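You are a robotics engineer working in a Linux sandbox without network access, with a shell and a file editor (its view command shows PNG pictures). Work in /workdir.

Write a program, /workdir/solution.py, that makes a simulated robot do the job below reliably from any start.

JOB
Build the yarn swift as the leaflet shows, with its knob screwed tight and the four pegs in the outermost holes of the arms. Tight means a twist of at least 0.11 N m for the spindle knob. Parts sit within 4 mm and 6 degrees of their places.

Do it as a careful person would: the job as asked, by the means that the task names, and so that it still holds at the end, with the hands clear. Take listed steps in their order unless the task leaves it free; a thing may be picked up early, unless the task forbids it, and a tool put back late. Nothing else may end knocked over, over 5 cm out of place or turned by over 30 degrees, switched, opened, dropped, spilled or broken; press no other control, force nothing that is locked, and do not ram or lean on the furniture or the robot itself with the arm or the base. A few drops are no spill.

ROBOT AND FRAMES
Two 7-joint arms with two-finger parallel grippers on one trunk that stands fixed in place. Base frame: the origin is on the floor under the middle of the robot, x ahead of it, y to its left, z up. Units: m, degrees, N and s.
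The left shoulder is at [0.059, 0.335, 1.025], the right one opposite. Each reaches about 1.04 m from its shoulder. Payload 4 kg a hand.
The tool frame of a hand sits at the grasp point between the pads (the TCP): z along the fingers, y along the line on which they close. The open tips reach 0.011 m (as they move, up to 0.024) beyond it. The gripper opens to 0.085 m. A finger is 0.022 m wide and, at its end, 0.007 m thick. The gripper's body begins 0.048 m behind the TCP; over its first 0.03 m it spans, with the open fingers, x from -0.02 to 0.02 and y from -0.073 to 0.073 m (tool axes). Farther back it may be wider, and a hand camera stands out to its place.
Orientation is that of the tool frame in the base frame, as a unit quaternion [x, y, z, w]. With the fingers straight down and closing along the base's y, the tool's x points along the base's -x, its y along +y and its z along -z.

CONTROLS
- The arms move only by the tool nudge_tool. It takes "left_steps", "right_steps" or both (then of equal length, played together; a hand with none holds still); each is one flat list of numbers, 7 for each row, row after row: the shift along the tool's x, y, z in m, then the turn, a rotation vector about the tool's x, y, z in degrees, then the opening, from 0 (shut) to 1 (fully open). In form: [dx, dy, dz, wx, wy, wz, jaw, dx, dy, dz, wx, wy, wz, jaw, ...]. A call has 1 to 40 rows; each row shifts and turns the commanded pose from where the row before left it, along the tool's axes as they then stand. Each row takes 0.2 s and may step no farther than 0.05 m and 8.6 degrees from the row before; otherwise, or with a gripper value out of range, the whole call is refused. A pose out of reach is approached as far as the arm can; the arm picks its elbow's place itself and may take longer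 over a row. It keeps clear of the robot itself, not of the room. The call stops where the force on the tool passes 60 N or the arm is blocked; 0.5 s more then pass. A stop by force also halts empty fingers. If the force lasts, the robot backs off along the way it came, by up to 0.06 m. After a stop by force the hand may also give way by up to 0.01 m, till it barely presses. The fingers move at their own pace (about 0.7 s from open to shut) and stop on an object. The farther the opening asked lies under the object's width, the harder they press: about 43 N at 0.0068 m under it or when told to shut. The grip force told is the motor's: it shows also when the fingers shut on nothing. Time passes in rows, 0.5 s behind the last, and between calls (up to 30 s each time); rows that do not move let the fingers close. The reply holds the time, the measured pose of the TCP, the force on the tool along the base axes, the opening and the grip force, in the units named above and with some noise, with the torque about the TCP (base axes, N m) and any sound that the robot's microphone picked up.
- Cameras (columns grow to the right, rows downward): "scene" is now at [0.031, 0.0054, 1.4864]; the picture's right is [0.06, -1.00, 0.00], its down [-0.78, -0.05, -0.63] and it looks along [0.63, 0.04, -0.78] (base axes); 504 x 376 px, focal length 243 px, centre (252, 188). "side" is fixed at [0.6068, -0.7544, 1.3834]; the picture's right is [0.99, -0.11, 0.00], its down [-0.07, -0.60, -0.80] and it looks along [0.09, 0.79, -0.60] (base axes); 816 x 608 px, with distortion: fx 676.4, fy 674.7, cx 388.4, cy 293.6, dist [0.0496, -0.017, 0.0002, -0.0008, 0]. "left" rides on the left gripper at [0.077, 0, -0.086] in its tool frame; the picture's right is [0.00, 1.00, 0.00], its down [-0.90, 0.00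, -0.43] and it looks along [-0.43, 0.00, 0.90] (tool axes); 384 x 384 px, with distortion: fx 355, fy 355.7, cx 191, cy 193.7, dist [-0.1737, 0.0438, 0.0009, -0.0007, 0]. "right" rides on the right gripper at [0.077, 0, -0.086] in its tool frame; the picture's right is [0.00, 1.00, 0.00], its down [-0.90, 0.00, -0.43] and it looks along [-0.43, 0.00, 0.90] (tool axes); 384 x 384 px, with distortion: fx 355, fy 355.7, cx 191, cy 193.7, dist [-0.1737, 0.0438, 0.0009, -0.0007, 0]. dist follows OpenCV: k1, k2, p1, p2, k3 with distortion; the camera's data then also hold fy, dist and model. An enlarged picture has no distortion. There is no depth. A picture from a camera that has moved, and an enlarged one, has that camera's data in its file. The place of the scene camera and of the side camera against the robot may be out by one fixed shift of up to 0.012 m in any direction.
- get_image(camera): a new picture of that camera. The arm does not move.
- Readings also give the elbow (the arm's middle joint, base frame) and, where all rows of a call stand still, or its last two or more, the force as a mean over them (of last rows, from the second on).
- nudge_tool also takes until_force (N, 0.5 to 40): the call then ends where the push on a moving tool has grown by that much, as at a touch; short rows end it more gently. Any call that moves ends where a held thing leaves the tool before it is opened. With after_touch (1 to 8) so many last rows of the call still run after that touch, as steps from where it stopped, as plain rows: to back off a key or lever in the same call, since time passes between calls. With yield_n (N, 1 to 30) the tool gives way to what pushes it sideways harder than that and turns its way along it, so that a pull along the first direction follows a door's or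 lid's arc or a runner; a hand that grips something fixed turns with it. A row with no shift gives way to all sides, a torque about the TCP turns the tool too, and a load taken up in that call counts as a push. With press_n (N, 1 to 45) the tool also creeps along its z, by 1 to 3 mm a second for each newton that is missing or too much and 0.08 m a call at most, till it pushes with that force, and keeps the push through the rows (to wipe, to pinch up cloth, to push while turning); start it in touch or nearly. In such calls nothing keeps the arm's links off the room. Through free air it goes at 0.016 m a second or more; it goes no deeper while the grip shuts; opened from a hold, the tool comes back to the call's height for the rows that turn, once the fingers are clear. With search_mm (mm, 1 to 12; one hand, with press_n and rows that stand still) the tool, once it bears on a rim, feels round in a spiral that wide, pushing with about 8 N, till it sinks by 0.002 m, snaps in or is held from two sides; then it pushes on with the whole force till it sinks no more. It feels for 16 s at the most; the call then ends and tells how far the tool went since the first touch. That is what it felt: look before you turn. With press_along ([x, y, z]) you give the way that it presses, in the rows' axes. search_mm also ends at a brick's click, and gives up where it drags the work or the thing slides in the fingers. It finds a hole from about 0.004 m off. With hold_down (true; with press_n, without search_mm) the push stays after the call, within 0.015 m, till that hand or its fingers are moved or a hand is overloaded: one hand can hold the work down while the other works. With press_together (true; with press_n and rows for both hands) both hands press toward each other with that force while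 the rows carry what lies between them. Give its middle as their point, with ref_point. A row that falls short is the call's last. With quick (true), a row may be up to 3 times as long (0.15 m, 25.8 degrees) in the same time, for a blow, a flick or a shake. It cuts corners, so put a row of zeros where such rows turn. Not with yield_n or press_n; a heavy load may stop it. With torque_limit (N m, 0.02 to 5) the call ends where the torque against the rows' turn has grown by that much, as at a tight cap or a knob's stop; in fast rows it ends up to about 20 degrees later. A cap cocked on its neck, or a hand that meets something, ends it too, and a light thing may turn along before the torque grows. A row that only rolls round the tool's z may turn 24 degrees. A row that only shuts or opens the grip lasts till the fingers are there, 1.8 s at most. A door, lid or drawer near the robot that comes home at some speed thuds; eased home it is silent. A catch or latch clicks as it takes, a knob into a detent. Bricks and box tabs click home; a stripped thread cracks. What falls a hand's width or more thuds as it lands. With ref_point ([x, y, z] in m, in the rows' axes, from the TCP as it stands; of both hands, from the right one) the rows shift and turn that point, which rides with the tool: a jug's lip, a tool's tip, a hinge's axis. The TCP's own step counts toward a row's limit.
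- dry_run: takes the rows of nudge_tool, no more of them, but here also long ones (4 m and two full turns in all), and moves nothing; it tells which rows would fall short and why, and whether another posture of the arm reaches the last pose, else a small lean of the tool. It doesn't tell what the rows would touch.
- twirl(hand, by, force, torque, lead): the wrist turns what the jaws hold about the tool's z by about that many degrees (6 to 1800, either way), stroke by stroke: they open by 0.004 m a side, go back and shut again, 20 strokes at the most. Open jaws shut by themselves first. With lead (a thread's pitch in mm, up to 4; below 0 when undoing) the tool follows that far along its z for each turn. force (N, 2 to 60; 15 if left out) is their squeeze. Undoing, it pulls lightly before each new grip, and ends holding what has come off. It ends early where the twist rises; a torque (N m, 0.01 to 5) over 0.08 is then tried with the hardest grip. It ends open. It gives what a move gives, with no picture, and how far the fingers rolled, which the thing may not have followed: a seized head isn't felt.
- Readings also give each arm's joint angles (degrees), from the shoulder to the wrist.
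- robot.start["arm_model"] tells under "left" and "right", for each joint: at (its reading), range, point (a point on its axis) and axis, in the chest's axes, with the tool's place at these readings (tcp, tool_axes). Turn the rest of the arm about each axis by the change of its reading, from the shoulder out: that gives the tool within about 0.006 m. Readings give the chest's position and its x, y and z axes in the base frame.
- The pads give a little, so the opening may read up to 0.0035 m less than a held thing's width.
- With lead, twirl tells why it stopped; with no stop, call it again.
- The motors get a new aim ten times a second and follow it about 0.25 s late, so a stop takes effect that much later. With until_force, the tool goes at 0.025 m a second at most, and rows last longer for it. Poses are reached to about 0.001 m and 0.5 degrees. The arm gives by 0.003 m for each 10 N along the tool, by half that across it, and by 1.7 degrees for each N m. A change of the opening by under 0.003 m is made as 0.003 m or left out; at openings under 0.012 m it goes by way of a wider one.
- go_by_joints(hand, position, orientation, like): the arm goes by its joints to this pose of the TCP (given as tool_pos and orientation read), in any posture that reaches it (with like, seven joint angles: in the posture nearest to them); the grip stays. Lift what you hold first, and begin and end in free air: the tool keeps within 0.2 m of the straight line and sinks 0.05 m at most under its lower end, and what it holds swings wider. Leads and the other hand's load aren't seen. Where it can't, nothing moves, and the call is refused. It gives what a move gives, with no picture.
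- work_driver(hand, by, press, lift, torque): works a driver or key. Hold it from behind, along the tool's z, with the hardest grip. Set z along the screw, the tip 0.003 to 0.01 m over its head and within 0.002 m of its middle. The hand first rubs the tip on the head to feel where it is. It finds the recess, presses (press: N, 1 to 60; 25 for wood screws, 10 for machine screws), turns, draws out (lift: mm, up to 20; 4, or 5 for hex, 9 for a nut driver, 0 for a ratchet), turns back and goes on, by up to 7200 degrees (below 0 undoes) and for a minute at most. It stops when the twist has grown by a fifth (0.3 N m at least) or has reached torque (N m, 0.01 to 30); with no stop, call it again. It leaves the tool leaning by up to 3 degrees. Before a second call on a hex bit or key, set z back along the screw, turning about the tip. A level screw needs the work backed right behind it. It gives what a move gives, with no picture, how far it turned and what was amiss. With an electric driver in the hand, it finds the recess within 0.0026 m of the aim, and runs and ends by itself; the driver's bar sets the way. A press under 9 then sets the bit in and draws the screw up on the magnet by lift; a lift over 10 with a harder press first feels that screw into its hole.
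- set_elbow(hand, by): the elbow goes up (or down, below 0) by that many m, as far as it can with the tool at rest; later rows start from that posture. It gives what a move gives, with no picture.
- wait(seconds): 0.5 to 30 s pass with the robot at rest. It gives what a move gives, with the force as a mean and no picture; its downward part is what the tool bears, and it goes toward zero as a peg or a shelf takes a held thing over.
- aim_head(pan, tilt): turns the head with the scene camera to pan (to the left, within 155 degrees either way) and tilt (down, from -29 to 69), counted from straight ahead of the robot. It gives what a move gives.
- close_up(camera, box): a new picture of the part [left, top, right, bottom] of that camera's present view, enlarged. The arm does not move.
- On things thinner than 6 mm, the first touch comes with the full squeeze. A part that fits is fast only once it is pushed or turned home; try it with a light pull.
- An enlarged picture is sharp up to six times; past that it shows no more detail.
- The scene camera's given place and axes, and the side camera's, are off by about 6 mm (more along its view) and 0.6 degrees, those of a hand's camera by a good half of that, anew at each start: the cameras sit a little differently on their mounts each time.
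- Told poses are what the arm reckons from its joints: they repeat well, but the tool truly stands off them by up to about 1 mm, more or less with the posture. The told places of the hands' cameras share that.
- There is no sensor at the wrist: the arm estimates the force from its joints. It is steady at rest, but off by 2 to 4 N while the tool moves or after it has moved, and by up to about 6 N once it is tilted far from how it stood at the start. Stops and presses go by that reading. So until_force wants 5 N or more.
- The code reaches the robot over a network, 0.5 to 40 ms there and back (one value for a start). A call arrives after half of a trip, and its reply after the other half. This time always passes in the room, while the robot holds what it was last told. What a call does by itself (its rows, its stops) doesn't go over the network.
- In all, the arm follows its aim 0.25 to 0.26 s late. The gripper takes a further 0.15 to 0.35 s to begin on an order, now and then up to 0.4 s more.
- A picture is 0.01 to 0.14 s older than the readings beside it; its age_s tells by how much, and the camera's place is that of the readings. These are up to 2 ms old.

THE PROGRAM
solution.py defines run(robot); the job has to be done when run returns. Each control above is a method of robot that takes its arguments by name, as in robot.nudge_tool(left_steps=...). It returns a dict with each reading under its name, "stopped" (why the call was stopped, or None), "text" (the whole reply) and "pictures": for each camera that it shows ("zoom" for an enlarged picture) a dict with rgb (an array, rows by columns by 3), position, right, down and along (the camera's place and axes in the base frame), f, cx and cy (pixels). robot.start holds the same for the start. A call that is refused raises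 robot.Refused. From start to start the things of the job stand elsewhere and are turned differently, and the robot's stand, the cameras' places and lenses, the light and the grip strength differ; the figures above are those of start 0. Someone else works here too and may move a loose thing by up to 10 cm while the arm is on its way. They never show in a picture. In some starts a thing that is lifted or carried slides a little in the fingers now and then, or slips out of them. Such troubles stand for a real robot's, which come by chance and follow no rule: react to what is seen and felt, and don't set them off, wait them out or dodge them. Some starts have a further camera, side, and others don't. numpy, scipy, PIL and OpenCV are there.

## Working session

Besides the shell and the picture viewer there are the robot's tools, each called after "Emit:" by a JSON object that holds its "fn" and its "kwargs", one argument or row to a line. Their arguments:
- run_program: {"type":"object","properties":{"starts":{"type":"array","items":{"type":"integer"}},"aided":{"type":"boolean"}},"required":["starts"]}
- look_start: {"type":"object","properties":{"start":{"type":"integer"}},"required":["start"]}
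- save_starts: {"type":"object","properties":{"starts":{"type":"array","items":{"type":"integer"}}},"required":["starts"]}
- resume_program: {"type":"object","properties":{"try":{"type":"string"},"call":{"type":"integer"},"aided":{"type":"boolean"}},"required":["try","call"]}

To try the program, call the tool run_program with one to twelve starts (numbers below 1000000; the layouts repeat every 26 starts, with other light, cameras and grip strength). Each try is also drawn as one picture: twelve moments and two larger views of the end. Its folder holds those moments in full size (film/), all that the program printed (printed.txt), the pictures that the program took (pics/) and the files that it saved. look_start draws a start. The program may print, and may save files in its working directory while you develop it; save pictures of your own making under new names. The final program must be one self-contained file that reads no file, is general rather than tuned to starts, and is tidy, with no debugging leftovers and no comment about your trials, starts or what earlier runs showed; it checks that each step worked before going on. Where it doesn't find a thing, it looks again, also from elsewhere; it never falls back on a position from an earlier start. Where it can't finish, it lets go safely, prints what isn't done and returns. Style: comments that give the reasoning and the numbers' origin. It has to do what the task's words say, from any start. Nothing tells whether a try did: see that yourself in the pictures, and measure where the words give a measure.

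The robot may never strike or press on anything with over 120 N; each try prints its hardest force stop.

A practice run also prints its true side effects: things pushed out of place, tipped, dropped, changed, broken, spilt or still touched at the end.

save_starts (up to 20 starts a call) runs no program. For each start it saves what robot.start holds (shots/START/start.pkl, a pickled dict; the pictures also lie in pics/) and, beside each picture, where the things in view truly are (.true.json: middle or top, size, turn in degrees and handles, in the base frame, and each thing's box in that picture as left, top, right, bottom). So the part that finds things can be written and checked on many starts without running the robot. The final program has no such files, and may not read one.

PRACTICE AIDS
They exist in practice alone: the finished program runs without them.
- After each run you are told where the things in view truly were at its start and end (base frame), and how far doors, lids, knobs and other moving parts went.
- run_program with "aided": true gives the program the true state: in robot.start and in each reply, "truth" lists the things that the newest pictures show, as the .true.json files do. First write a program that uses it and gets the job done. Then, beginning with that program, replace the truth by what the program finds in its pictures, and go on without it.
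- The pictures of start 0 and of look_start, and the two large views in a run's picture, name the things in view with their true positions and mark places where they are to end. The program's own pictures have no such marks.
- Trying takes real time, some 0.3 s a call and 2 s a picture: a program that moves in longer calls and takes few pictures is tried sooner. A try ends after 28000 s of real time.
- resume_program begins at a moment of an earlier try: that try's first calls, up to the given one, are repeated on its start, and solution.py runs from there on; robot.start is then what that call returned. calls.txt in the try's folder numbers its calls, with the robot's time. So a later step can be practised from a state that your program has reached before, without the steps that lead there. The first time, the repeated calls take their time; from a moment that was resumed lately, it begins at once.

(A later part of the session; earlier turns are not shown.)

Emit:
{"fn": "run_program", "kwargs": {
  "starts": [1,2,5,6,8,9,11,15,18,21],
  "aided": true
}}

```text
start 1: the program ran to its end; ended at 180 s after 168 calls; force stops 0; side effects: none; picture: runs/013_start1/film.png
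truly, at the start (base frame, m): spindle foot middle [0.683, 0.073, 0.789], turned -27.0 degrees; cross foot middle [0.692, 0.223, 0.758], turned -3.0 degrees; spindle spacer middle [0.535, -0.236, 0.755], turned -93.0 degrees; nylon washer middle [0.742, -0.338, 0.757], turned -91.0 degrees; nylon washer middle [0.802, -0.339, 0.757], turned -91.0 degrees; swift arm middle [0.695, 0.291, 0.755], turned -3.0 degrees; swift arm middle [0.699, 0.357, 0.755], turned -3.0 degrees; yarn peg middle [0.623, -0.257, 0.792], turned -91.0 degrees; yarn peg middle [0.68, -0.258, 0.792], turned -91.0 degrees; yarn peg middle [0.737, -0.258, 0.792], turned -91.0 degrees; yarn peg middle [0.794, -0.259, 0.792], turned -91.0 degrees; spindle knob middle [0.541, -0.328, 0.751], turned -79.0 degrees; arm board middle [0.695, 0.291, 0.743], turned -93.0 degrees
truly, at the end (base frame, m): spindle foot middle [0.683, 0.073, 0.789], turned -27.0 degrees; cross foot middle [0.694, 0.223, 0.758], turned -3.0 degrees; spindle spacer middle [0.536, -0.237, 0.755], turned -93.0 degrees; nylon washer middle [0.627, -0.461, 0.743], turned -91.0 degrees; nylon washer middle [0.802, -0.339, 0.757], turned -91.0 degrees; swift arm middle [0.725, 0.284, 0.755], turned -2.0 degrees; swift arm middle [0.699, 0.357, 0.755], turned -3.0 degrees; yarn peg middle [0.623, -0.257, 0.792], turned -91.0 degrees; yarn peg middle [0.727, -0.471, 0.785], turned -91.0 degrees; yarn peg middle [0.737, -0.258, 0.792], turned -91.0 degrees; yarn peg middle [0.794, -0.259, 0.792], turned -91.0 degrees; spindle knob middle [0.542, -0.327, 0.751], turned -79.0 degrees; arm board middle [0.695, 0.291, 0.743], turned -93.0 degrees; peg board middle [0.707, -0.298, 0.751], turned -91.0 degrees
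8.2 left joints [0.62 0.3  1.  ] err [ 0.5 -0.3  0. ] q [ 5.4 20.6  2.  95.4  1.5 39.1 -4.7] None
15.4 right joints [ 0.62 -0.3   1.  ] err [-0.4  0.1  0.2] q [ 3.8 20.6 -0.1 95.4  3.  39.2 -6. ] None
spindle foot ([63.0, -0.0, 6.0], 0) ([63.0, 1.0, 6.0], 1) ([64.0, 0.0, 6.0], 0) 0.0359
cross foot ([47.0, -1.0, 34.0], 0) ([46.0, -0.0, 34.0], 0) ([46.0, 1.0, 34.0], 0) 0.0359
MOVED swift arm ([0.695, 0.291, 0.755], -3.0, 0) ([0.703, 0.289, 0.755], -3.0, 0) 74.6
MOVED swift arm ([0.703, 0.289, 0.755], -3.0, 0) ([0.724, 0.284, 0.755], -2.0, 0) 75.4
swift arm ([46.0, 1.0, 37.0], 0) ([47.0, 0.0, 36.0], 0) ([47.0, -0.0, 37.0], 0) 0.0299
swift arm ([45.0, -0.0, 36.0], 180) ([45.0, -0.0, 36.0], 180) ([45.0, 0.0, 36.0], 179) 0.0299
spindle spacer ([-5.0, 1.0, 23.0], 0) ([-6.0, 0.0, 23.0], 0) ([-6.0, 1.0, 22.0], 0) 0.0341
nylon washer ([-5.0, 1.0, 19.0], 0) ([-5.0, -0.0, 20.0], 0) ([-5.0, 1.0, 19.0], 0) 0.032
spindle knob ([1.0, -0.0, 17.0], 0) ([1.0, -0.0, 18.0], 0) ([1.0, 1.0, 18.0], 0) 0.0296
yarn peg ([-9.0, -0.0, 39.0], 1) ([-9.0, 0.0, 39.0], 1) ([-9.0, 0.0, 39.0], 0) 0.0161

start 2: the program ran to its end; ended at 185 s after 161 calls; force stops 0; side effects: none; picture: runs/013_start2/film.png
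truly, at the start (base frame, m): spindle foot middle [0.707, -0.089, 0.789], turned 108.0 degrees; cross foot middle [0.705, 0.182, 0.758], turned 0.0 degrees; spindle spacer middle [0.538, -0.291, 0.755], turned -19.0 degrees; nylon washer middle [0.735, -0.385, 0.757], turned -90.0 degrees; nylon washer middle [0.795, -0.385, 0.757], turned -90.0 degrees; swift arm middle [0.705, 0.25, 0.755], turned 0.0 degrees; swift arm middle [0.705, 0.316, 0.755], turned 0.0 degrees; yarn peg middle [0.615, -0.305, 0.792], turned -90.0 degrees; yarn peg middle [0.672, -0.305, 0.792], turned -90.0 degrees; yarn peg middle [0.729, -0.305, 0.792], turned -90.0 degrees; yarn peg middle [0.786, -0.305, 0.792], turned -90.0 degrees; spindle knob middle [0.672, -0.385, 0.757], turned 0.0 degrees; peg board middle [0.7, -0.345, 0.751], turned -90.0 degrees
truly, at the end (base frame, m): spindle foot middle [0.708, -0.088, 0.789], turned 108.0 degrees; cross foot middle [0.705, 0.182, 0.758], turned 0.0 degrees; spindle spacer middle [0.54, -0.292, 0.755], turned -16.0 degrees; nylon washer middle [0.627, -0.461, 0.743], turned -90.0 degrees; nylon washer middle [0.795, -0.385, 0.757], turned -90.0 degrees; swift arm middle [0.705, 0.251, 0.755], turned 0.0 degrees; swift arm middle [0.704, 0.317, 0.755], turned 0.0 degrees; yarn peg middle [0.615, -0.305, 0.792], turned -90.0 degrees; yarn peg middle [0.725, -0.471, 0.785], turned -90.0 degrees; yarn peg middle [0.729, -0.305, 0.792], turned -90.0 degrees; yarn peg middle [0.786, -0.305, 0.792], turned -90.0 degrees; spindle knob middle [0.673, -0.386, 0.757], turned 0.0 degrees; peg board middle [0.7, -0.345, 0.751], turned -90.0 degrees; arm board middle [0.705, 0.25, 0.743], turned -90.0 degrees
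8.3 left joints [0.62 0.3  1.  ] err [-0.1  0.3 -0.6] q [ 5.  20.7  1.8 95.2  1.  39.4 -3.9] None
16.2 right joints [ 0.62 -0.3   1.  ] err [-0.1 -0.5  0. ] q [ 4.3 20.6  0.7 95.4  2.1 39.2 -5. ] None
34.1 right go [ 0.6 -0.3  1. ] err mm [-2.3 -0.6 -0.3] deg 0.17 F [-1.2 -0.7  1.7] open 0.0853
37.5 right go [ 0.7255 -0.1461  0.8882] err mm [ 2.2 -0.2 -0.2] deg 0.44 F [ 1.3 -1.5  0.6] open 0.0853
spindle foot ([65.0, 1.0, 6.0], 0) ([64.0, 1.0, 5.0], 0) ([65.0, -0.0, 5.0], 1) 0.0359
cross foot ([47.0, -0.0, 34.0], 0) ([47.0, -0.0, 34.0], 0) ([46.0, -0.0, 34.0], 1) 0.0359
swift arm ([45.0, -1.0, 37.0], 0) ([45.0, -0.0, 37.0], 0) ([45.0, -1.0, 37.0], 0) 0.03
swift arm ([46.0, -1.0, 37.0], 180) ([45.0, -1.0, 37.0], 180) ([46.0, -1.0, 37.0], 179) 0.03
106.0 left go [0.65   0.316  0.9036] err mm [-0.3  0.4  2.1] deg 0.26 F [-0.4 -1.7 -1.8] open 0.03
spindle spacer ([-6.0, 1.0, 23.0], 0) ([-6.0, 1.0, 22.0], 0) ([-5.0, 0.0, 23.0], 0) 0.0332
nylon washer ([-5.0, 1.0, 19.0], 0) ([-5.0, -0.0, 19.0], 0) ([-4.0, -0.0, 19.0], 1) 0.0319
spindle knob ([1.0, -0.0, 18.0], 0) ([-0.0, 0.0, 18.0], 0) ([-0.0, 0.0, 18.0], 1) 0.03
yarn peg ([-9.0, -0.0, 39.0], 0) ([-9.0, -1.0, 39.0], 0) ([-10.0, -0.0, 39.0], 1) 0.016
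180.4 right go [ 0.72  -0.47   0.956] err mm [ 0.5 -0.2 -2.6] deg 0.40 F [-0.3 -2.7  1.6] open 0.016

start 5: the program ran to its end; ended at 176 s after 161 calls; force stops 0; side effects: none; picture: runs/013_start5/film.png
truly, at the start (base frame, m): spindle foot middle [0.687, 0.002, 0.789], turned 155.0 degrees; cross foot middle [0.695, 0.218, 0.758], turned 2.0 degrees; spindle spacer middle [0.542, -0.243, 0.755], turned 178.0 degrees; nylon washer middle [0.735, -0.335, 0.757], turned -90.0 degrees; nylon washer middle [0.795, -0.335, 0.757], turned -90.0 degrees; swift arm middle [0.693, 0.286, 0.755], turned 2.0 degrees; swift arm middle [0.691, 0.352, 0.755], turned 2.0 degrees; yarn peg middle [0.615, -0.255, 0.792], turned -90.0 degrees; yarn peg middle [0.672, -0.255, 0.792], turned -90.0 degrees; yarn peg middle [0.729, -0.255, 0.792], turned -90.0 degrees; yarn peg middle [0.786, -0.255, 0.792], turned -90.0 degrees; spindle knob middle [0.543, -0.338, 0.751], turned -88.0 degrees; peg board middle [0.7, -0.295, 0.751], turned -90.0 degrees; arm board middle [0.693, 0.286, 0.743], turned -88.0 degrees
truly, at the end (base frame, m): spindle foot middle [0.687, 0.001, 0.789], turned 155.0 degrees; cross foot middle [0.695, 0.218, 0.758], turned 2.0 degrees; spindle spacer middle [0.541, -0.243, 0.755], turned 178.0 degrees; nylon washer middle [0.626, -0.46, 0.743], turned -90.0 degrees; nylon washer middle [0.795, -0.335, 0.757], turned -90.0 degrees; swift arm middle [0.693, 0.285, 0.755], turned 2.0 degrees; swift arm middle [0.692, 0.352, 0.755], turned 2.0 degrees; yarn peg middle [0.615, -0.255, 0.792], turned -90.0 degrees; yarn peg middle [0.726, -0.47, 0.785], turned -90.0 degrees; yarn peg middle [0.729, -0.255, 0.792],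 turned -90.0 degrees; yarn peg middle [0.786, -0.255, 0.792], turned -90.0 degrees; spindle knob middle [0.544, -0.337, 0.751], turned -88.0 degrees; arm board middle [0.693, 0.286, 0.743], turned -88.0 degrees; peg board middle [0.7, -0.295, 0.751], turned -90.0 degrees
8.1 left joints [0.62 0.3  1.  ] err [0.1 0.4 0.5] q [ 3.5 20.6 -0.3 95.4  2.7 39.2 -5.5] None
16.5 right joints [ 0.62 -0.3   1.  ] err [0.5 0.  0.3] q [ 3.9 20.6  0.2 95.3  2.2 39.2 -5.2] None
spindle foot ([64.0, 1.0, 7.0], 0) ([63.0, 0.0, 6.0], 0) ([64.0, 1.0, 6.0], 1) 0.0361
cross foot ([45.0, 0.0, 34.0], 0) ([45.0, 0.0, 33.0], 0) ([45.0, 0.0, 34.0], 1) 0.0361
swift arm ([45.0, 0.0, 36.0], 0) ([45.0, 0.0, 37.0], 0) ([45.0, 1.0, 36.0], 0) 0.03
83.8 left go [0.638  0.2841 0.9036] err mm [-1.  -2.4  0.1] deg 0.15 F [-0.9 -1.   0.2] open 0.03
swift arm ([45.0, 0.0, 38.0], 180) ([44.0, 1.0, 38.0], 180) ([44.0, 1.0, 38.0], 180) 0.03
spindle spacer ([-6.0, -0.0, 22.0], 0) ([-5.0, -1.0, 22.0], 0) ([-5.0, -1.0, 21.0], 0) 0.0338
nylon washer ([-6.0, -1.0, 20.0], 0) ([-5.0, -1.0, 19.0], 1) ([-5.0, -1.0, 20.0], 0) 0.0319
spindle knob ([0.0, -1.0, 20.0], 0) ([1.0, -1.0, 20.0], 0) ([0.0, -1.0, 19.0], 0) 0.03
yarn peg ([-9.0, -1.0, 39.0], 0) ([-9.0, -1.0, 38.0], 0) ([-9.0, -1.0, 39.0], 1) 0.016
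171.1 right go [ 0.72  -0.47   0.956] err mm [0.5 1.2 2.1] deg 0.15 F [ 0.4 -0.6 -0.8] open 0.016

start 6: the program ran to its end; ended at 174 s after 154 calls; force stops 1, the hardest at 111 N; side effects: none; picture: runs/013_start6/film.png
truly, at the start (base frame, m): spindle foot middle [0.697, -0.005, 0.789], turned 125.0 degrees; cross foot middle [0.698, 0.275, 0.758], turned -5.0 degrees; spindle spacer middle [0.541, -0.204, 0.755], turned -95.0 degrees; nylon washer middle [0.735, -0.285, 0.757], turned -90.0 degrees; nylon washer middle [0.795, -0.285, 0.757], turned -90.0 degrees; swift arm middle [0.703, 0.343, 0.755], turned -5.0 degrees; swift arm middle [0.708, 0.409, 0.755], turned -5.0 degrees; yarn peg middle [0.615, -0.205, 0.792], turned -90.0 degrees; yarn peg middle [0.672, -0.205, 0.792], turned -90.0 degrees; yarn peg middle [0.729, -0.205, 0.792], turned -90.0 degrees; yarn peg middle [0.786, -0.205, 0.792], turned -90.0 degrees; spindle knob middle [0.611, -0.262, 0.757], turned -15.0 degrees; peg board middle [0.7, -0.245, 0.751], turned -90.0 degrees; arm board middle [0.703, 0.343, 0.743], turned -95.0 degrees
truly, at the end (base frame, m): spindle foot middle [0.699, -0.005, 0.789], turned 125.0 degrees; cross foot middle [0.697, 0.277, 0.758], turned -5.0 degrees; spindle spacer middle [0.542, -0.204, 0.755], turned -95.0 degrees; nylon washer middle [0.626, -0.459, 0.743], turned -90.0 degrees; nylon washer middle [0.794, -0.285, 0.757], turned -90.0 degrees; swift arm middle [0.705, 0.345, 0.755], turned -5.0 degrees; swift arm middle [0.708, 0.411, 0.755], turned -5.0 degrees; yarn peg middle [0.614, -0.203, 0.792], turned -105.0 degrees; yarn peg middle [0.726, -0.471, 0.785], turned -91.0 degrees; yarn peg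 middle [0.729, -0.204, 0.792], turned -90.0 degrees; yarn peg middle [0.786, -0.204, 0.792], turned -90.0 degrees; spindle knob middle [0.611, -0.261, 0.757], turned -15.0 degrees; arm board middle [0.703, 0.343, 0.743], turned -95.0 degrees; peg board middle [0.7, -0.244, 0.751], turned -90.0 degrees
8.9 left joints [0.62 0.3  1.  ] err [-0.1 -0.5  0.1] q [ 5.  20.5  1.4 95.5  2.  39.1 -4.8] None
17.0 right joints [ 0.62 -0.3   1.  ] err [0.3 0.2 0.4] q [ 4.8 20.7  1.1 95.1  2.2 39.5 -5.4] None
spindle foot ([63.0, -1.0, 8.0], 0) ([64.0, -1.0, 8.0], 0) ([64.0, -0.0, 8.0], 1) 0.0359
cross foot ([46.0, -2.0, 34.0], 0) ([45.0, -1.0, 34.0], 0) ([45.0, -1.0, 34.0], 1) 0.0359
swift arm ([47.0, -1.0, 36.0], 0) ([47.0, -1.0, 36.0], 0) ([47.0, -1.0, 37.0], 0) 0.03
105.2 left go [0.62 0.02 0.92] err mm [ 2.2  1.  -0.3] deg 0.52 F [ 1.6  2.4 -0.9] open 0.03
swift arm ([45.0, -1.0, 37.0], 180) ([46.0, -1.0, 36.0], 180) ([46.0, -1.0, 37.0], 180) 0.03
spindle spacer ([-5.0, -1.0, 22.0], 0) ([-5.0, -1.0, 22.0], 0) ([-5.0, -0.0, 22.0], 1) 0.034
nylon washer ([-5.0, -0.0, 20.0], 0) ([-5.0, -1.0, 19.0], 0) ([-5.0, -1.0, 20.0], 0) 0.0318
153.3 right go [ 0.611  -0.262   0.7753] err mm [13.3  1.9 34.6] deg 0.00 F [-0.4 -3.3 47.2] open 0.0548
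STOPPED stopped in row 1 (right hand): the force on the tool passed its limit at 111 N (the readin
MISSED spindle knob ([0.611, -0.262, 0.757], -15.0, 0) ([0.611, -0.26, 0.757], -15.0, 0)
yarn peg ([-10.0, -1.0, 40.0], 1) ([-9.0, -1.0, 40.0], 1) ([-9.0, -1.0, 39.0], 1) 0.0159

start 8: the program ran to its end; ended at 173 s after 161 calls; force stops 0; side effects: none; picture: runs/013_start8/film.png
truly, at the start (base frame, m): spindle foot middle [0.704, 0.082, 0.789], turned 177.0 degrees; cross foot middle [0.709, 0.222, 0.758], turned 1.0 degrees; spindle spacer middle [0.587, -0.299, 0.761], turned -101.0 degrees; nylon washer middle [0.735, -0.335, 0.757], turned -90.0 degrees; nylon washer middle [0.795, -0.335, 0.757], turned -90.0 degrees; swift arm middle [0.708, 0.29, 0.755], turned 1.0 degrees; swift arm middle [0.707, 0.356, 0.755], turned 1.0 degrees; yarn peg middle [0.615, -0.255, 0.792], turned -90.0 degrees; yarn peg middle [0.672, -0.255, 0.792], turned -90.0 degrees; yarn peg middle [0.729, -0.255, 0.792], turned -90.0 degrees; yarn peg middle [0.786, -0.255, 0.792], turned -90.0 degrees; spindle knob middle [0.532, -0.288, 0.751], turned 30.0 degrees; arm board middle [0.708, 0.29, 0.743], turned -89.0 degrees
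truly, at the end (base frame, m): spindle foot middle [0.705, 0.081, 0.789], turned 177.0 degrees; cross foot middle [0.71, 0.222, 0.758], turned 1.0 degrees; spindle spacer middle [0.588, -0.3, 0.761], turned -103.0 degrees; nylon washer middle [0.628, -0.459, 0.743], turned -90.0 degrees; nylon washer middle [0.795, -0.335, 0.757], turned -90.0 degrees; swift arm middle [0.707, 0.29, 0.755], turned 1.0 degrees; swift arm middle [0.707, 0.355, 0.755], turned 1.0 degrees; yarn peg middle [0.615, -0.256, 0.792], turned -90.0 degrees; yarn peg middle [0.726, -0.472, 0.785], turned -90.0 degrees; yarn peg middle [0.729, -0.256, 0.792], turned -90.0 degrees; yarn peg middle [0.786, -0.256, 0.792], turned -90.0 degrees; spindle knob middle [0.533, -0.288, 0.751], turned 31.0 degrees; arm board middle [0.708, 0.29, 0.743], turned -89.0 degrees; peg board middle [0.7, -0.296, 0.751], turned -90.0 degrees
8.6 left joints [0.62 0.3  1.  ] err [ 0.1  0.2 -0.2] q [ 4.1 20.6  0.5 95.3  2.3 39.2 -5. ] None
15.5 right joints [ 0.62 -0.3   1.  ] err [ 0.3 -0.3  0.1] q [ 3.6 20.7 -0.2 95.3  2.6 39.2 -5.2] None
35.8 left go [0.6441 0.0851 0.8882] err mm [ 0.1  0.6 -2.5] deg 0.43 F [-0.6  1.6  2.1] open 0.0852
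spindle foot ([64.0, -0.0, 6.0], 0) ([65.0, -0.0, 6.0], 0) ([65.0, -0.0, 7.0], 0) 0.036
cross foot ([46.0, 0.0, 34.0], 0) ([47.0, 0.0, 34.0], 0) ([47.0, 0.0, 34.0], 0) 0.036
swift arm ([45.0, 0.0, 36.0], 0) ([45.0, -0.0, 36.0], 0) ([45.0, 0.0, 36.0], 0) 0.03
swift arm ([46.0, 0.0, 36.0], 180) ([47.0, -0.0, 36.0], 180) ([47.0, -0.0, 36.0], 179) 0.03
96.9 left go [0.652  0.355  0.9036] err mm [ 0.3  0.1 -2.1] deg 0.26 F [-0.9  1.6 -1.1] open 0.03
spindle spacer ([-7.0, 1.0, 23.0], 0) ([-6.0, 1.0, 23.0], 0) ([-6.0, 1.0, 23.0], 1) 0.0332
nylon washer ([-4.0, 1.0, 19.0], 0) ([-4.0, 1.0, 19.0], 0) ([-5.0, 1.0, 19.0], 0) 0.032
spindle knob ([0.0, 1.0, 19.0], 0) ([-0.0, -0.0, 18.0], 0) ([1.0, 1.0, 18.0], 0) 0.03
yarn peg ([-10.0, 0.0, 40.0], 0) ([-10.0, 0.0, 39.0], 0) ([-9.0, 1.0, 39.0], 1) 0.016
168.6 right go [ 0.72  -0.47   0.956] err mm [0.4 0.9 2. ] deg 0.37 F [ 2.   0.6 -1.6] open 0.016

start 9: the program ran to its end; ended at 171 s after 165 calls; force stops 0; side effects: none; picture: runs/013_start9/film.png
truly, at the start (base frame, m): spindle foot middle [0.687, -0.038, 0.789], turned 176.0 degrees; cross foot middle [0.706, 0.176, 0.758], turned 2.0 degrees; spindle spacer middle [0.568, -0.356, 0.76], turned 148.0 degrees; nylon washer middle [0.735, -0.385, 0.757], turned -90.0 degrees; nylon washer middle [0.795, -0.385, 0.757], turned -90.0 degrees; swift arm middle [0.704, 0.244, 0.755], turned 2.0 degrees; swift arm middle [0.702, 0.31, 0.755], turned 2.0 degrees; yarn peg middle [0.615, -0.305, 0.792], turned -90.0 degrees; yarn peg middle [0.672, -0.305, 0.792], turned -90.0 degrees; yarn peg middle [0.729, -0.305, 0.792], turned -90.0 degrees; yarn peg middle [0.786, -0.305, 0.792], turned -90.0 degrees; spindle knob middle [0.672, -0.385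, 0.757], turned 0.0 degrees; peg board middle [0.7, -0.345, 0.751], turned -90.0 degrees
truly, at the end (base frame, m): spindle foot middle [0.687, -0.037, 0.789], turned 177.0 degrees; cross foot middle [0.705, 0.176, 0.758], turned 2.0 degrees; spindle spacer middle [0.569, -0.355, 0.76], turned 149.0 degrees; nylon washer middle [0.627, -0.459, 0.743], turned -90.0 degrees; nylon washer middle [0.795, -0.385, 0.757], turned -90.0 degrees; swift arm middle [0.705, 0.233, 0.755], turned 3.0 degrees; swift arm middle [0.734, 0.287, 0.755], turned 2.0 degrees; yarn peg middle [0.615, -0.305, 0.792], turned -90.0 degrees; yarn peg middle [0.726, -0.47, 0.785], turned -90.0 degrees; yarn peg middle [0.729, -0.305, 0.792], turned -90.0 degrees; yarn peg middle [0.786, -0.305, 0.792], turned -90.0 degrees; spindle knob middle [0.673, -0.385, 0.757], turned -11.0 degrees; peg board middle [0.7, -0.345, 0.751], turned -90.0 degrees; arm board middle [0.704, 0.244, 0.743], turned -88.0 degrees
truly, parts that move: gift box front wall turns from 90 (shut) to 0 (open) degrees: -0 at the start, -0 to -0 on the way, -0 at the end
8.4 left joints [0.62 0.3  1.  ] err [-0.2  0.3  0. ] q [ 5.1 20.6  1.7 95.5  1.6 39.2 -4.7] None
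16.6 right joints [ 0.62 -0.3   1.  ] err [-0.3 -0.4  0. ] q [ 4.  20.6  0.3 95.3  2.4 39.4 -5.1] None
37.9 right go [ 0.6271 -0.0338  0.8882] err mm [-0.1 -0.1 -2.6] deg 0.34 F [0.3 0.7 1.1] open 0.0853
spindle foot ([62.0, -0.0, 6.0], 0) ([62.0, -1.0, 6.0], 0) ([63.0, -1.0, 6.0], 1) 0.0359
STOPPED stopped in row 4 (left hand): the held thing left the tool; the commanded pose is now the 
61.8 left go [0.651  0.1741 0.9041] err mm [  0.9  -0.6 -37.5] deg 0.00 F [-0.3  0.1 -0.3] open 0.0057
cross foot ([47.0, -0.0, 34.0], 0) ([13.0, -0.0, 120.0], 0) ([13.0, -0.0, 120.0], 0) 0.0057
SLIPPED cross foot [0.6519 0.1735 0.8666] ['head pan, tilt: [-6.9, 57.5]', 'stopped in row 4 (left hand): the held thing left the tool; the commanded pose is now the measured one']
   now [([0.705, 0.176, 0.758], 2.0, 0)]
swift arm ([46.0, 0.0, 36.0], 0) ([47.0, 0.0, 35.0], 0) ([47.0, 0.0, 36.0], 0) 0.0299
MOVED swift arm ([0.702, 0.31, 0.755], 2.0, 180) ([0.709, 0.305, 0.755], 2.0, 180) 83.5
MOVED swift arm ([0.709, 0.305, 0.755], 2.0, 180) ([0.733, 0.286, 0.755], 2.0, 180) 84.3
87.2 left go [0.678  0.2841 0.7736] err mm [ 2.2 -5.6 10.6] deg 0.00 F [-2.9 -4.5 14.9] open 0.0528
STOPPED stopped in row 1 (left hand): the held thing left the tool; the commanded pose is now the 
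swift arm ([46.0, -0.0, 37.0], 180) ([46.0, -0.0, 37.0], 180) ([45.0, -1.0, 37.0], 179) 0.0299
spindle spacer ([-3.0, -1.0, 16.0], 18) ([-3.0, -1.0, 17.0], 18) ([-2.0, -1.0, 17.0], 18) 0.0341
nylon washer ([-5.0, -1.0, 20.0], 0) ([-5.0, -1.0, 19.0], 0) ([-5.0, -0.0, 20.0], 0) 0.032
130.3 right go [ 0.62   -0.46    0.8934] err mm [ 0.3  0.7 -2.1] deg 0.58 F [-0.7 -0.5  1.2] open 0.032
spindle knob ([0.0, -1.0, 19.0], 0) ([1.0, -0.0, 19.0], 0) ([1.0, -1.0, 18.0], 0) 0.0296
148.5 right go [ 0.672  -0.385   0.9053] err mm [ 1.2  2.1 -2.4] deg 0.50 F [1.  0.3 0.7] open 0.0296
yarn peg ([-10.0, -1.0, 39.0], 1) ([-10.0, -0.0, 39.0], 1) ([-10.0, -1.0, 39.0], 0) 0.0161

start 11: the program ran to its end; ended at 182 s after 161 calls; force stops 0; side effects: none; picture: runs/013_start11/film.png
truly, at the start (base frame, m): spindle foot middle [0.68, 0.098, 0.789], turned -37.0 degrees; cross foot middle [0.751, 0.317, 0.758], turned 172.0 degrees; spindle spacer middle [0.61, -0.235, 0.761], turned -90.0 degrees; nylon washer middle [0.735, -0.235, 0.757], turned -90.0 degrees; nylon washer middle [0.795, -0.235, 0.757], turned -90.0 degrees; swift arm middle [0.686, 0.398, 0.755], turned 0.0 degrees; swift arm middle [0.705, 0.466, 0.755], turned 0.0 degrees; yarn peg middle [0.615, -0.155, 0.792], turned -90.0 degrees; yarn peg middle [0.672, -0.155, 0.792], turned -90.0 degrees; yarn peg middle [0.729, -0.155, 0.792], turned -90.0 degrees; yarn peg middle [0.786, -0.155, 0.792], turned -90.0 degrees; spindle knob middle [0.672, -0.235, 0.757], turned 0.0 degrees; peg board middle [0.7, -0.195, 0.751], turned -90.0 degrees; arm board middle [0.705, 0.4, 0.743], turned -90.0 degrees
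truly, at the end (base frame, m): spindle foot middle [0.68, 0.098, 0.789], turned -37.0 degrees; cross foot middle [0.751, 0.317, 0.758], turned 172.0 degrees; spindle spacer middle [0.61, -0.236, 0.761], turned -90.0 degrees; nylon washer middle [0.627, -0.459, 0.743], turned -90.0 degrees; nylon washer middle [0.795, -0.235, 0.757], turned -90.0 degrees; swift arm middle [0.686, 0.399, 0.755], turned 0.0 degrees; swift arm middle [0.706, 0.467, 0.755], turned 0.0 degrees; yarn peg middle [0.615, -0.155, 0.792], turned -90.0 degrees; yarn peg middle [0.725, -0.47, 0.785], turned -90.0 degrees; yarn peg middle [0.729, -0.155, 0.792], turned -90.0 degrees; yarn peg middle [0.786, -0.155, 0.792], turned -90.0 degrees; spindle knob middle [0.673, -0.235, 0.757], turned 0.0 degrees; arm board middle [0.705, 0.4, 0.743], turned -90.0 degrees; peg board middle [0.7, -0.195, 0.751], turned -90.0 degrees
8.9 left joints [0.62 0.3  1.  ] err [-0.5 -0.1  0. ] q [ 5.1 20.5  1.9 95.5  0.9 39.1 -3.9] None
17.0 right joints [ 0.62 -0.3   1.  ] err [-0.4 -0.1 -0.1] q [ 3.5 20.6 -0.4 95.5  2.8 39.1 -5.6] None
spindle foot ([64.0, -0.0, 6.0], 0) ([64.0, -1.0, 6.0], 0) ([64.0, 0.0, 6.0], 0) 0.0361
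cross foot ([47.0, 0.0, 34.0], 0) ([48.0, 0.0, 34.0], 0) ([47.0, -1.0, 33.0], 0) 0.0361
swift arm ([46.0, -0.0, 36.0], 0) ([46.0, -0.0, 36.0], 0) ([47.0, -0.0, 36.0], 1) 0.0299
swift arm ([45.0, -0.0, 36.0], 180) ([45.0, 0.0, 36.0], 180) ([45.0, -0.0, 36.0], 180) 0.0299
spindle spacer ([-6.0, 0.0, 23.0], 0) ([-5.0, -0.0, 23.0], 0) ([-6.0, -0.0, 22.0], 1) 0.034
124.4 right go [ 0.604  -0.235   0.9134] err mm [0.6 1.4 2. ] deg 0.52 F [-0.8  0.4 -1.2] open 0.034
nylon washer ([-5.0, 0.0, 20.0], 0) ([-5.0, -0.0, 20.0], 0) ([-6.0, -1.0, 21.0], 0) 0.032
spindle knob ([1.0, -0.0, 17.0], 0) ([0.0, -1.0, 17.0], 0) ([1.0, -0.0, 17.0], 0) 0.0299
yarn peg ([-9.0, -0.0, 39.0], 0) ([-9.0, -0.0, 39.0], 0) ([-9.0, 0.0, 39.0], 1) 0.0161

start 15: the program ran to its end; ended at 179 s after 151 calls; force stops 0; side effects: none; picture: runs/013_start15/film.png
truly, at the start (base frame, m): spindle foot middle [0.712, -0.017, 0.789], turned 84.0 degrees; cross foot middle [0.687, 0.229, 0.758], turned -3.0 degrees; spindle spacer middle [0.535, -0.253, 0.755], turned -82.0 degrees; nylon washer middle [0.735, -0.335, 0.757], turned -90.0 degrees; nylon washer middle [0.795, -0.335, 0.757], turned -90.0 degrees; swift arm middle [0.748, 0.301, 0.755], turned 176.0 degrees; swift arm middle [0.694, 0.363, 0.755], turned -3.0 degrees; yarn peg middle [0.615, -0.255, 0.792], turned -90.0 degrees; yarn peg middle [0.672, -0.255, 0.792], turned -90.0 degrees; yarn peg middle [0.729, -0.255, 0.792], turned -90.0 degrees; yarn peg middle [0.786, -0.255, 0.792], turned -90.0 degrees; spindle knob middle [0.583, -0.327, 0.757], turned 95.0 degrees
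truly, at the end (base frame, m): spindle foot middle [0.712, -0.018, 0.789], turned 84.0 degrees; cross foot middle [0.687, 0.277, 0.758], turned -9.0 degrees; spindle spacer middle [0.535, -0.253, 0.755], turned -82.0 degrees; nylon washer middle [0.627, -0.461, 0.743], turned -90.0 degrees; nylon washer middle [0.795, -0.335, 0.757], turned -90.0 degrees; swift arm middle [0.748, 0.306, 0.755], turned 173.0 degrees; swift arm middle [0.696, 0.371, 0.755], turned -3.0 degrees; yarn peg middle [0.615, -0.255, 0.792], turned -90.0 degrees; yarn peg middle [0.726, -0.47, 0.785], turned -90.0 degrees; yarn peg middle [0.729, -0.255, 0.792], turned -90.0 degrees; yarn peg middle [0.786, -0.255, 0.792], turned -90.0 degrees; spindle knob middle [0.585, -0.329, 0.757], turned 96.0 degrees; arm board middle [0.691, 0.297, 0.743], turned -93.0 degrees; peg board middle [0.7, -0.295, 0.751], turned -90.0 degrees
8.4 left joints [0.62 0.3  1.  ] err [0.  0.1 0. ] q [ 5.  20.5  1.6 95.5  1.6 39.1 -4.7] None
15.4 right joints [ 0.62 -0.3   1.  ] err [-0.1  0.1  0.1] q [ 3.9 20.6  0.1 95.4  2.6 39.1 -5.6] None
spindle foot ([64.0, 1.0, 6.0], 0) ([63.0, 0.0, 6.0], 0) ([63.0, 1.0, 5.0], 1) 0.036
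63.2 left go [0.6321 0.2319 0.7741] err mm [ 2.4  8.1 13.5] deg 0.00 F [-1.2 10.2 20.2] open 0.0612
MISSED cross foot ([0.687, 0.229, 0.758], -3.0, 0) ([0.687, 0.248, 0.765], -3.0, 42)
72.0 left go [0.6321 0.2319 0.9041] err mm [ 0.2  3.9 -3.2] deg 0.00 F [2.1 0.6 0.1] open 0.0564
MOVED swift arm ([0.748, 0.301, 0.755], 176.0, 0) ([0.748, 0.308, 0.755], 172.0, 0) 74.3
77.2 left go [0.6935 0.3157 0.7736] err mm [3.1 1.5 8.9] deg 0.00 F [5.  1.9 9.1] open 0.0541
MISSED swift arm ([0.748, 0.308, 0.755], 172.0, 0) ([0.748, 0.306, 0.755], 173.0, 0)
87.0 left go [0.6935 0.3157 0.9036] err mm [ -3.6  -6.  -12. ] deg 0.00 F [1.9 0.3 0.5] open 0.0503
MOVED swift arm ([0.694, 0.363, 0.755], -3.0, 180) ([0.694, 0.37, 0.755], -3.0, 180) 88.8
91.9 left go [0.6391 0.3729 0.7736] err mm [-0.8  0.2  5.9] deg 0.00 F [-4.1 -0.1 12.5] open 0.0512
swift arm ([48.0, 0.0, 36.0], 179) ([48.0, 0.0, 36.0], 179) ([48.0, 0.0, 36.0], 179) 0.0299
spindle spacer ([-6.0, 0.0, 23.0], 0) ([-5.0, 1.0, 23.0], 0) ([-6.0, -0.0, 22.0], 0) 0.0337
nylon washer ([-5.0, -0.0, 19.0], 0) ([-5.0, 0.0, 19.0], 0) ([-5.0, -0.0, 18.0], 1) 0.032
spindle knob ([0.0, 1.0, 18.0], 0) ([-0.0, -0.0, 18.0], 0) ([-0.0, 0.0, 19.0], 0) 0.0299
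171.4 right go [ 0.62 -0.04  0.92] err mm [-1.3  0.  -2. ] deg 0.43 F [ 0.7 -0.4  1.4] open 0.016
yarn peg ([-10.0, -1.0, 39.0], 0) ([-9.0, 0.0, 39.0], 0) ([-10.0, 0.0, 38.0], 1) 0.016
174.7 right go [ 0.72  -0.47   0.956] err mm [1.4 0.2 2. ] deg 0.31 F [0.4 0.8 1.3] open 0.016

start 18: the program ran to its end; ended at 174 s after 161 calls; force stops 0; side effects: none; picture: runs/013_start18/film.png
truly, at the start (base frame, m): spindle foot middle [0.712, 0.071, 0.789], turned -179.0 degrees; cross foot middle [0.713, 0.227, 0.758], turned -178.0 degrees; spindle spacer middle [0.566, -0.342, 0.759], turned -78.0 degrees; nylon washer middle [0.735, -0.335, 0.757], turned -90.0 degrees; nylon washer middle [0.795, -0.335, 0.757], turned -90.0 degrees; swift arm middle [0.705, 0.3, 0.755], turned 0.0 degrees; swift arm middle [0.705, 0.366, 0.755], turned 0.0 degrees; yarn peg middle [0.615, -0.255, 0.792], turned -90.0 degrees; yarn peg middle [0.672, -0.255, 0.792], turned -90.0 degrees; yarn peg middle [0.729, -0.255, 0.792], turned -90.0 degrees; yarn peg middle [0.786, -0.255, 0.792], turned -90.0 degrees; spindle knob middle [0.684, -0.343, 0.757], turned 73.0 degrees; arm board middle [0.705, 0.3, 0.743], turned -90.0 degrees
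truly, at the end (base frame, m): spindle foot middle [0.712, 0.071, 0.789], turned -179.0 degrees; cross foot middle [0.715, 0.226, 0.758], turned -178.0 degrees; spindle spacer middle [0.566, -0.343, 0.759], turned -77.0 degrees; nylon washer middle [0.626, -0.46, 0.743], turned -90.0 degrees; nylon washer middle [0.795, -0.335, 0.757], turned -90.0 degrees; swift arm middle [0.707, 0.3, 0.755], turned 0.0 degrees; swift arm middle [0.706, 0.366, 0.755], turned 0.0 degrees; yarn peg middle [0.615, -0.255, 0.792], turned -90.0 degrees; yarn peg middle [0.727, -0.471, 0.785], turned -89.0 degrees; yarn peg middle [0.729, -0.255, 0.792], turned -90.0 degrees; yarn peg middle [0.786, -0.255, 0.792], turned -90.0 degrees; spindle knob middle [0.685, -0.344, 0.757], turned 73.0 degrees; arm board middle [0.705, 0.3, 0.743], turned -90.0 degrees; peg board middle [0.7, -0.295, 0.751], turned -90.0 degrees
8.5 left joints [0.62 0.3  1.  ] err [0.2 0.1 0.3] q [ 3.6 20.5 -0.3 95.7  3.  38.7 -5.6] None
15.7 right joints [ 0.62 -0.3   1.  ] err [ 0.2 -0.1  0.1] q [ 3.2 20.7 -0.7 95.3  2.9 39.2 -5.9] None
spindle foot ([64.0, -1.0, 6.0], 0) ([63.0, 0.0, 6.0], 0) ([64.0, -0.0, 6.0], 1) 0.0359
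cross foot ([47.0, 0.0, 34.0], 0) ([47.0, 0.0, 34.0], 0) ([47.0, 0.0, 34.0], 0) 0.0359
swift arm ([46.0, -0.0, 36.0], 0) ([46.0, 0.0, 36.0], 0) ([46.0, -0.0, 37.0], 0) 0.03
swift arm ([45.0, 0.0, 37.0], 180) ([45.0, -0.0, 37.0], 180) ([45.0, 0.0, 37.0], 180) 0.03
spindle spacer ([-3.0, 0.0, 18.0], 16) ([-4.0, -0.0, 18.0], 16) ([-4.0, 0.0, 18.0], 16) 0.0327
nylon washer ([-5.0, -0.0, 19.0], 0) ([-5.0, 0.0, 19.0], 0) ([-5.0, 1.0, 19.0], 0) 0.0321
135.5 right go [ 0.62   -0.46    0.8934] err mm [2.4 1.8 0.4] deg 0.34 F [ 0.7 -1.   0. ] open 0.0321
spindle knob ([0.0, 0.0, 18.0], 0) ([0.0, 1.0, 19.0], 0) ([0.0, -0.0, 18.0], 1) 0.0297
yarn peg ([-9.0, 0.0, 39.0], 0) ([-9.0, 0.0, 40.0], 0) ([-9.0, 0.0, 39.0], 0) 0.0159

start 21: the program ran to its end; ended at 170 s after 154 calls; force stops 0; side effects: none; picture: runs/013_start21/film.png
truly, at the start (base frame, m): spindle foot middle [0.73, 0.071, 0.789], turned 130.0 degrees; cross foot middle [0.701, 0.278, 0.758], turned -2.0 degrees; spindle spacer middle [0.562, -0.22, 0.758], turned 71.0 degrees; nylon washer middle [0.735, -0.285, 0.757], turned -90.0 degrees; nylon washer middle [0.795, -0.285, 0.757], turned -90.0 degrees; swift arm middle [0.754, 0.339, 0.755], turned -177.0 degrees; swift arm middle [0.705, 0.412, 0.755], turned -2.0 degrees; yarn peg middle [0.615, -0.205, 0.792], turned -90.0 degrees; yarn peg middle [0.672, -0.205, 0.792], turned -90.0 degrees; yarn peg middle [0.729, -0.205, 0.792], turned -90.0 degrees; yarn peg middle [0.786, -0.205, 0.792], turned -90.0 degrees; spindle knob middle [0.678, -0.265, 0.757], turned 114.0 degrees; arm board middle [0.703, 0.346, 0.743], turned -92.0 degrees; peg board middle [0.7, -0.245, 0.751], turned -90.0 degrees
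truly, at the end (base frame, m): spindle foot middle [0.73, 0.072, 0.789], turned 130.0 degrees; cross foot middle [0.701, 0.277, 0.758], turned -2.0 degrees; spindle spacer middle [0.563, -0.221, 0.758], turned 75.0 degrees; nylon washer middle [0.626, -0.461, 0.743], turned -90.0 degrees; nylon washer middle [0.795, -0.285, 0.757], turned -90.0 degrees; swift arm middle [0.754, 0.339, 0.755], turned -177.0 degrees; swift arm middle [0.704, 0.411, 0.755], turned -2.0 degrees; yarn peg middle [0.615, -0.205, 0.792], turned -90.0 degrees; yarn peg middle [0.728, -0.472, 0.785], turned -86.0 degrees; yarn peg middle [0.729, -0.205, 0.792], turned -90.0 degrees; yarn peg middle [0.786, -0.205, 0.792], turned -90.0 degrees; spindle knob middle [0.678, -0.265, 0.757], turned 114.0 degrees; arm board middle [0.703, 0.346, 0.743], turned -92.0 degrees; peg board middle [0.7, -0.245, 0.751], turned -90.0 degrees
9.1 left joints [0.62 0.3  1.  ] err [-0.1  0.2 -0.1] q [ 5.7 20.5  2.7 95.6  0.8 39.  -3.7] None
17.3 right joints [ 0.62 -0.3   1.  ] err [ 0.1  0.1 -0.1] q [ 3.7 20.7 -0.1 95.2  2.4 39.4 -5.2] None
38.8 left go [0.6914 0.117  0.8882] err mm [ 2.5  2.6 -0.8] deg 0.62 F [0.  0.1 2.7] open 0.0853
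spindle foot ([63.0, 1.0, 7.0], 0) ([63.0, 0.0, 7.0], 0) ([62.0, 1.0, 5.0], 0) 0.036
cross foot ([47.0, 1.0, 33.0], 0) ([47.0, 1.0, 34.0], 0) ([47.0, 1.0, 33.0], 0) 0.036
swift arm ([46.0, 1.0, 37.0], 0) ([46.0, 1.0, 37.0], 0) ([46.0, 1.0, 37.0], 0) 0.03
swift arm ([45.0, 1.0, 37.0], 180) ([45.0, 1.0, 37.0], 180) ([44.0, 1.0, 37.0], 180) 0.03
spindle spacer ([-3.0, 0.0, 19.0], 13) ([-3.0, 0.0, 19.0], 13) ([-3.0, 1.0, 18.0], 13) 0.0332
nylon washer ([-5.0, 0.0, 20.0], 0) ([-5.0, 0.0, 20.0], 0) ([-6.0, 0.0, 20.0], 0) 0.032
148.5 right go [ 0.678  -0.265   0.7753] err mm [ 9.8  0.7 33.9] deg 0.00 F [-1.2 -5.6 43.9] open 0.0512
MISSED spindle knob ([0.678, -0.265, 0.757], 114.0, 0) ([0.678, -0.265, 0.757], 114.0, 0)
152.6 right go [ 0.678  -0.265   0.9053] err mm [ -7.2   7.  -32.9] deg 0.00 F [ 0.2 -1.8  0.3] open 0.05
yarn peg ([-8.0, 1.0, 40.0], 0) ([-9.0, 1.0, 40.0], 0) ([-8.0, 1.0, 39.0], 0) 0.0159
```

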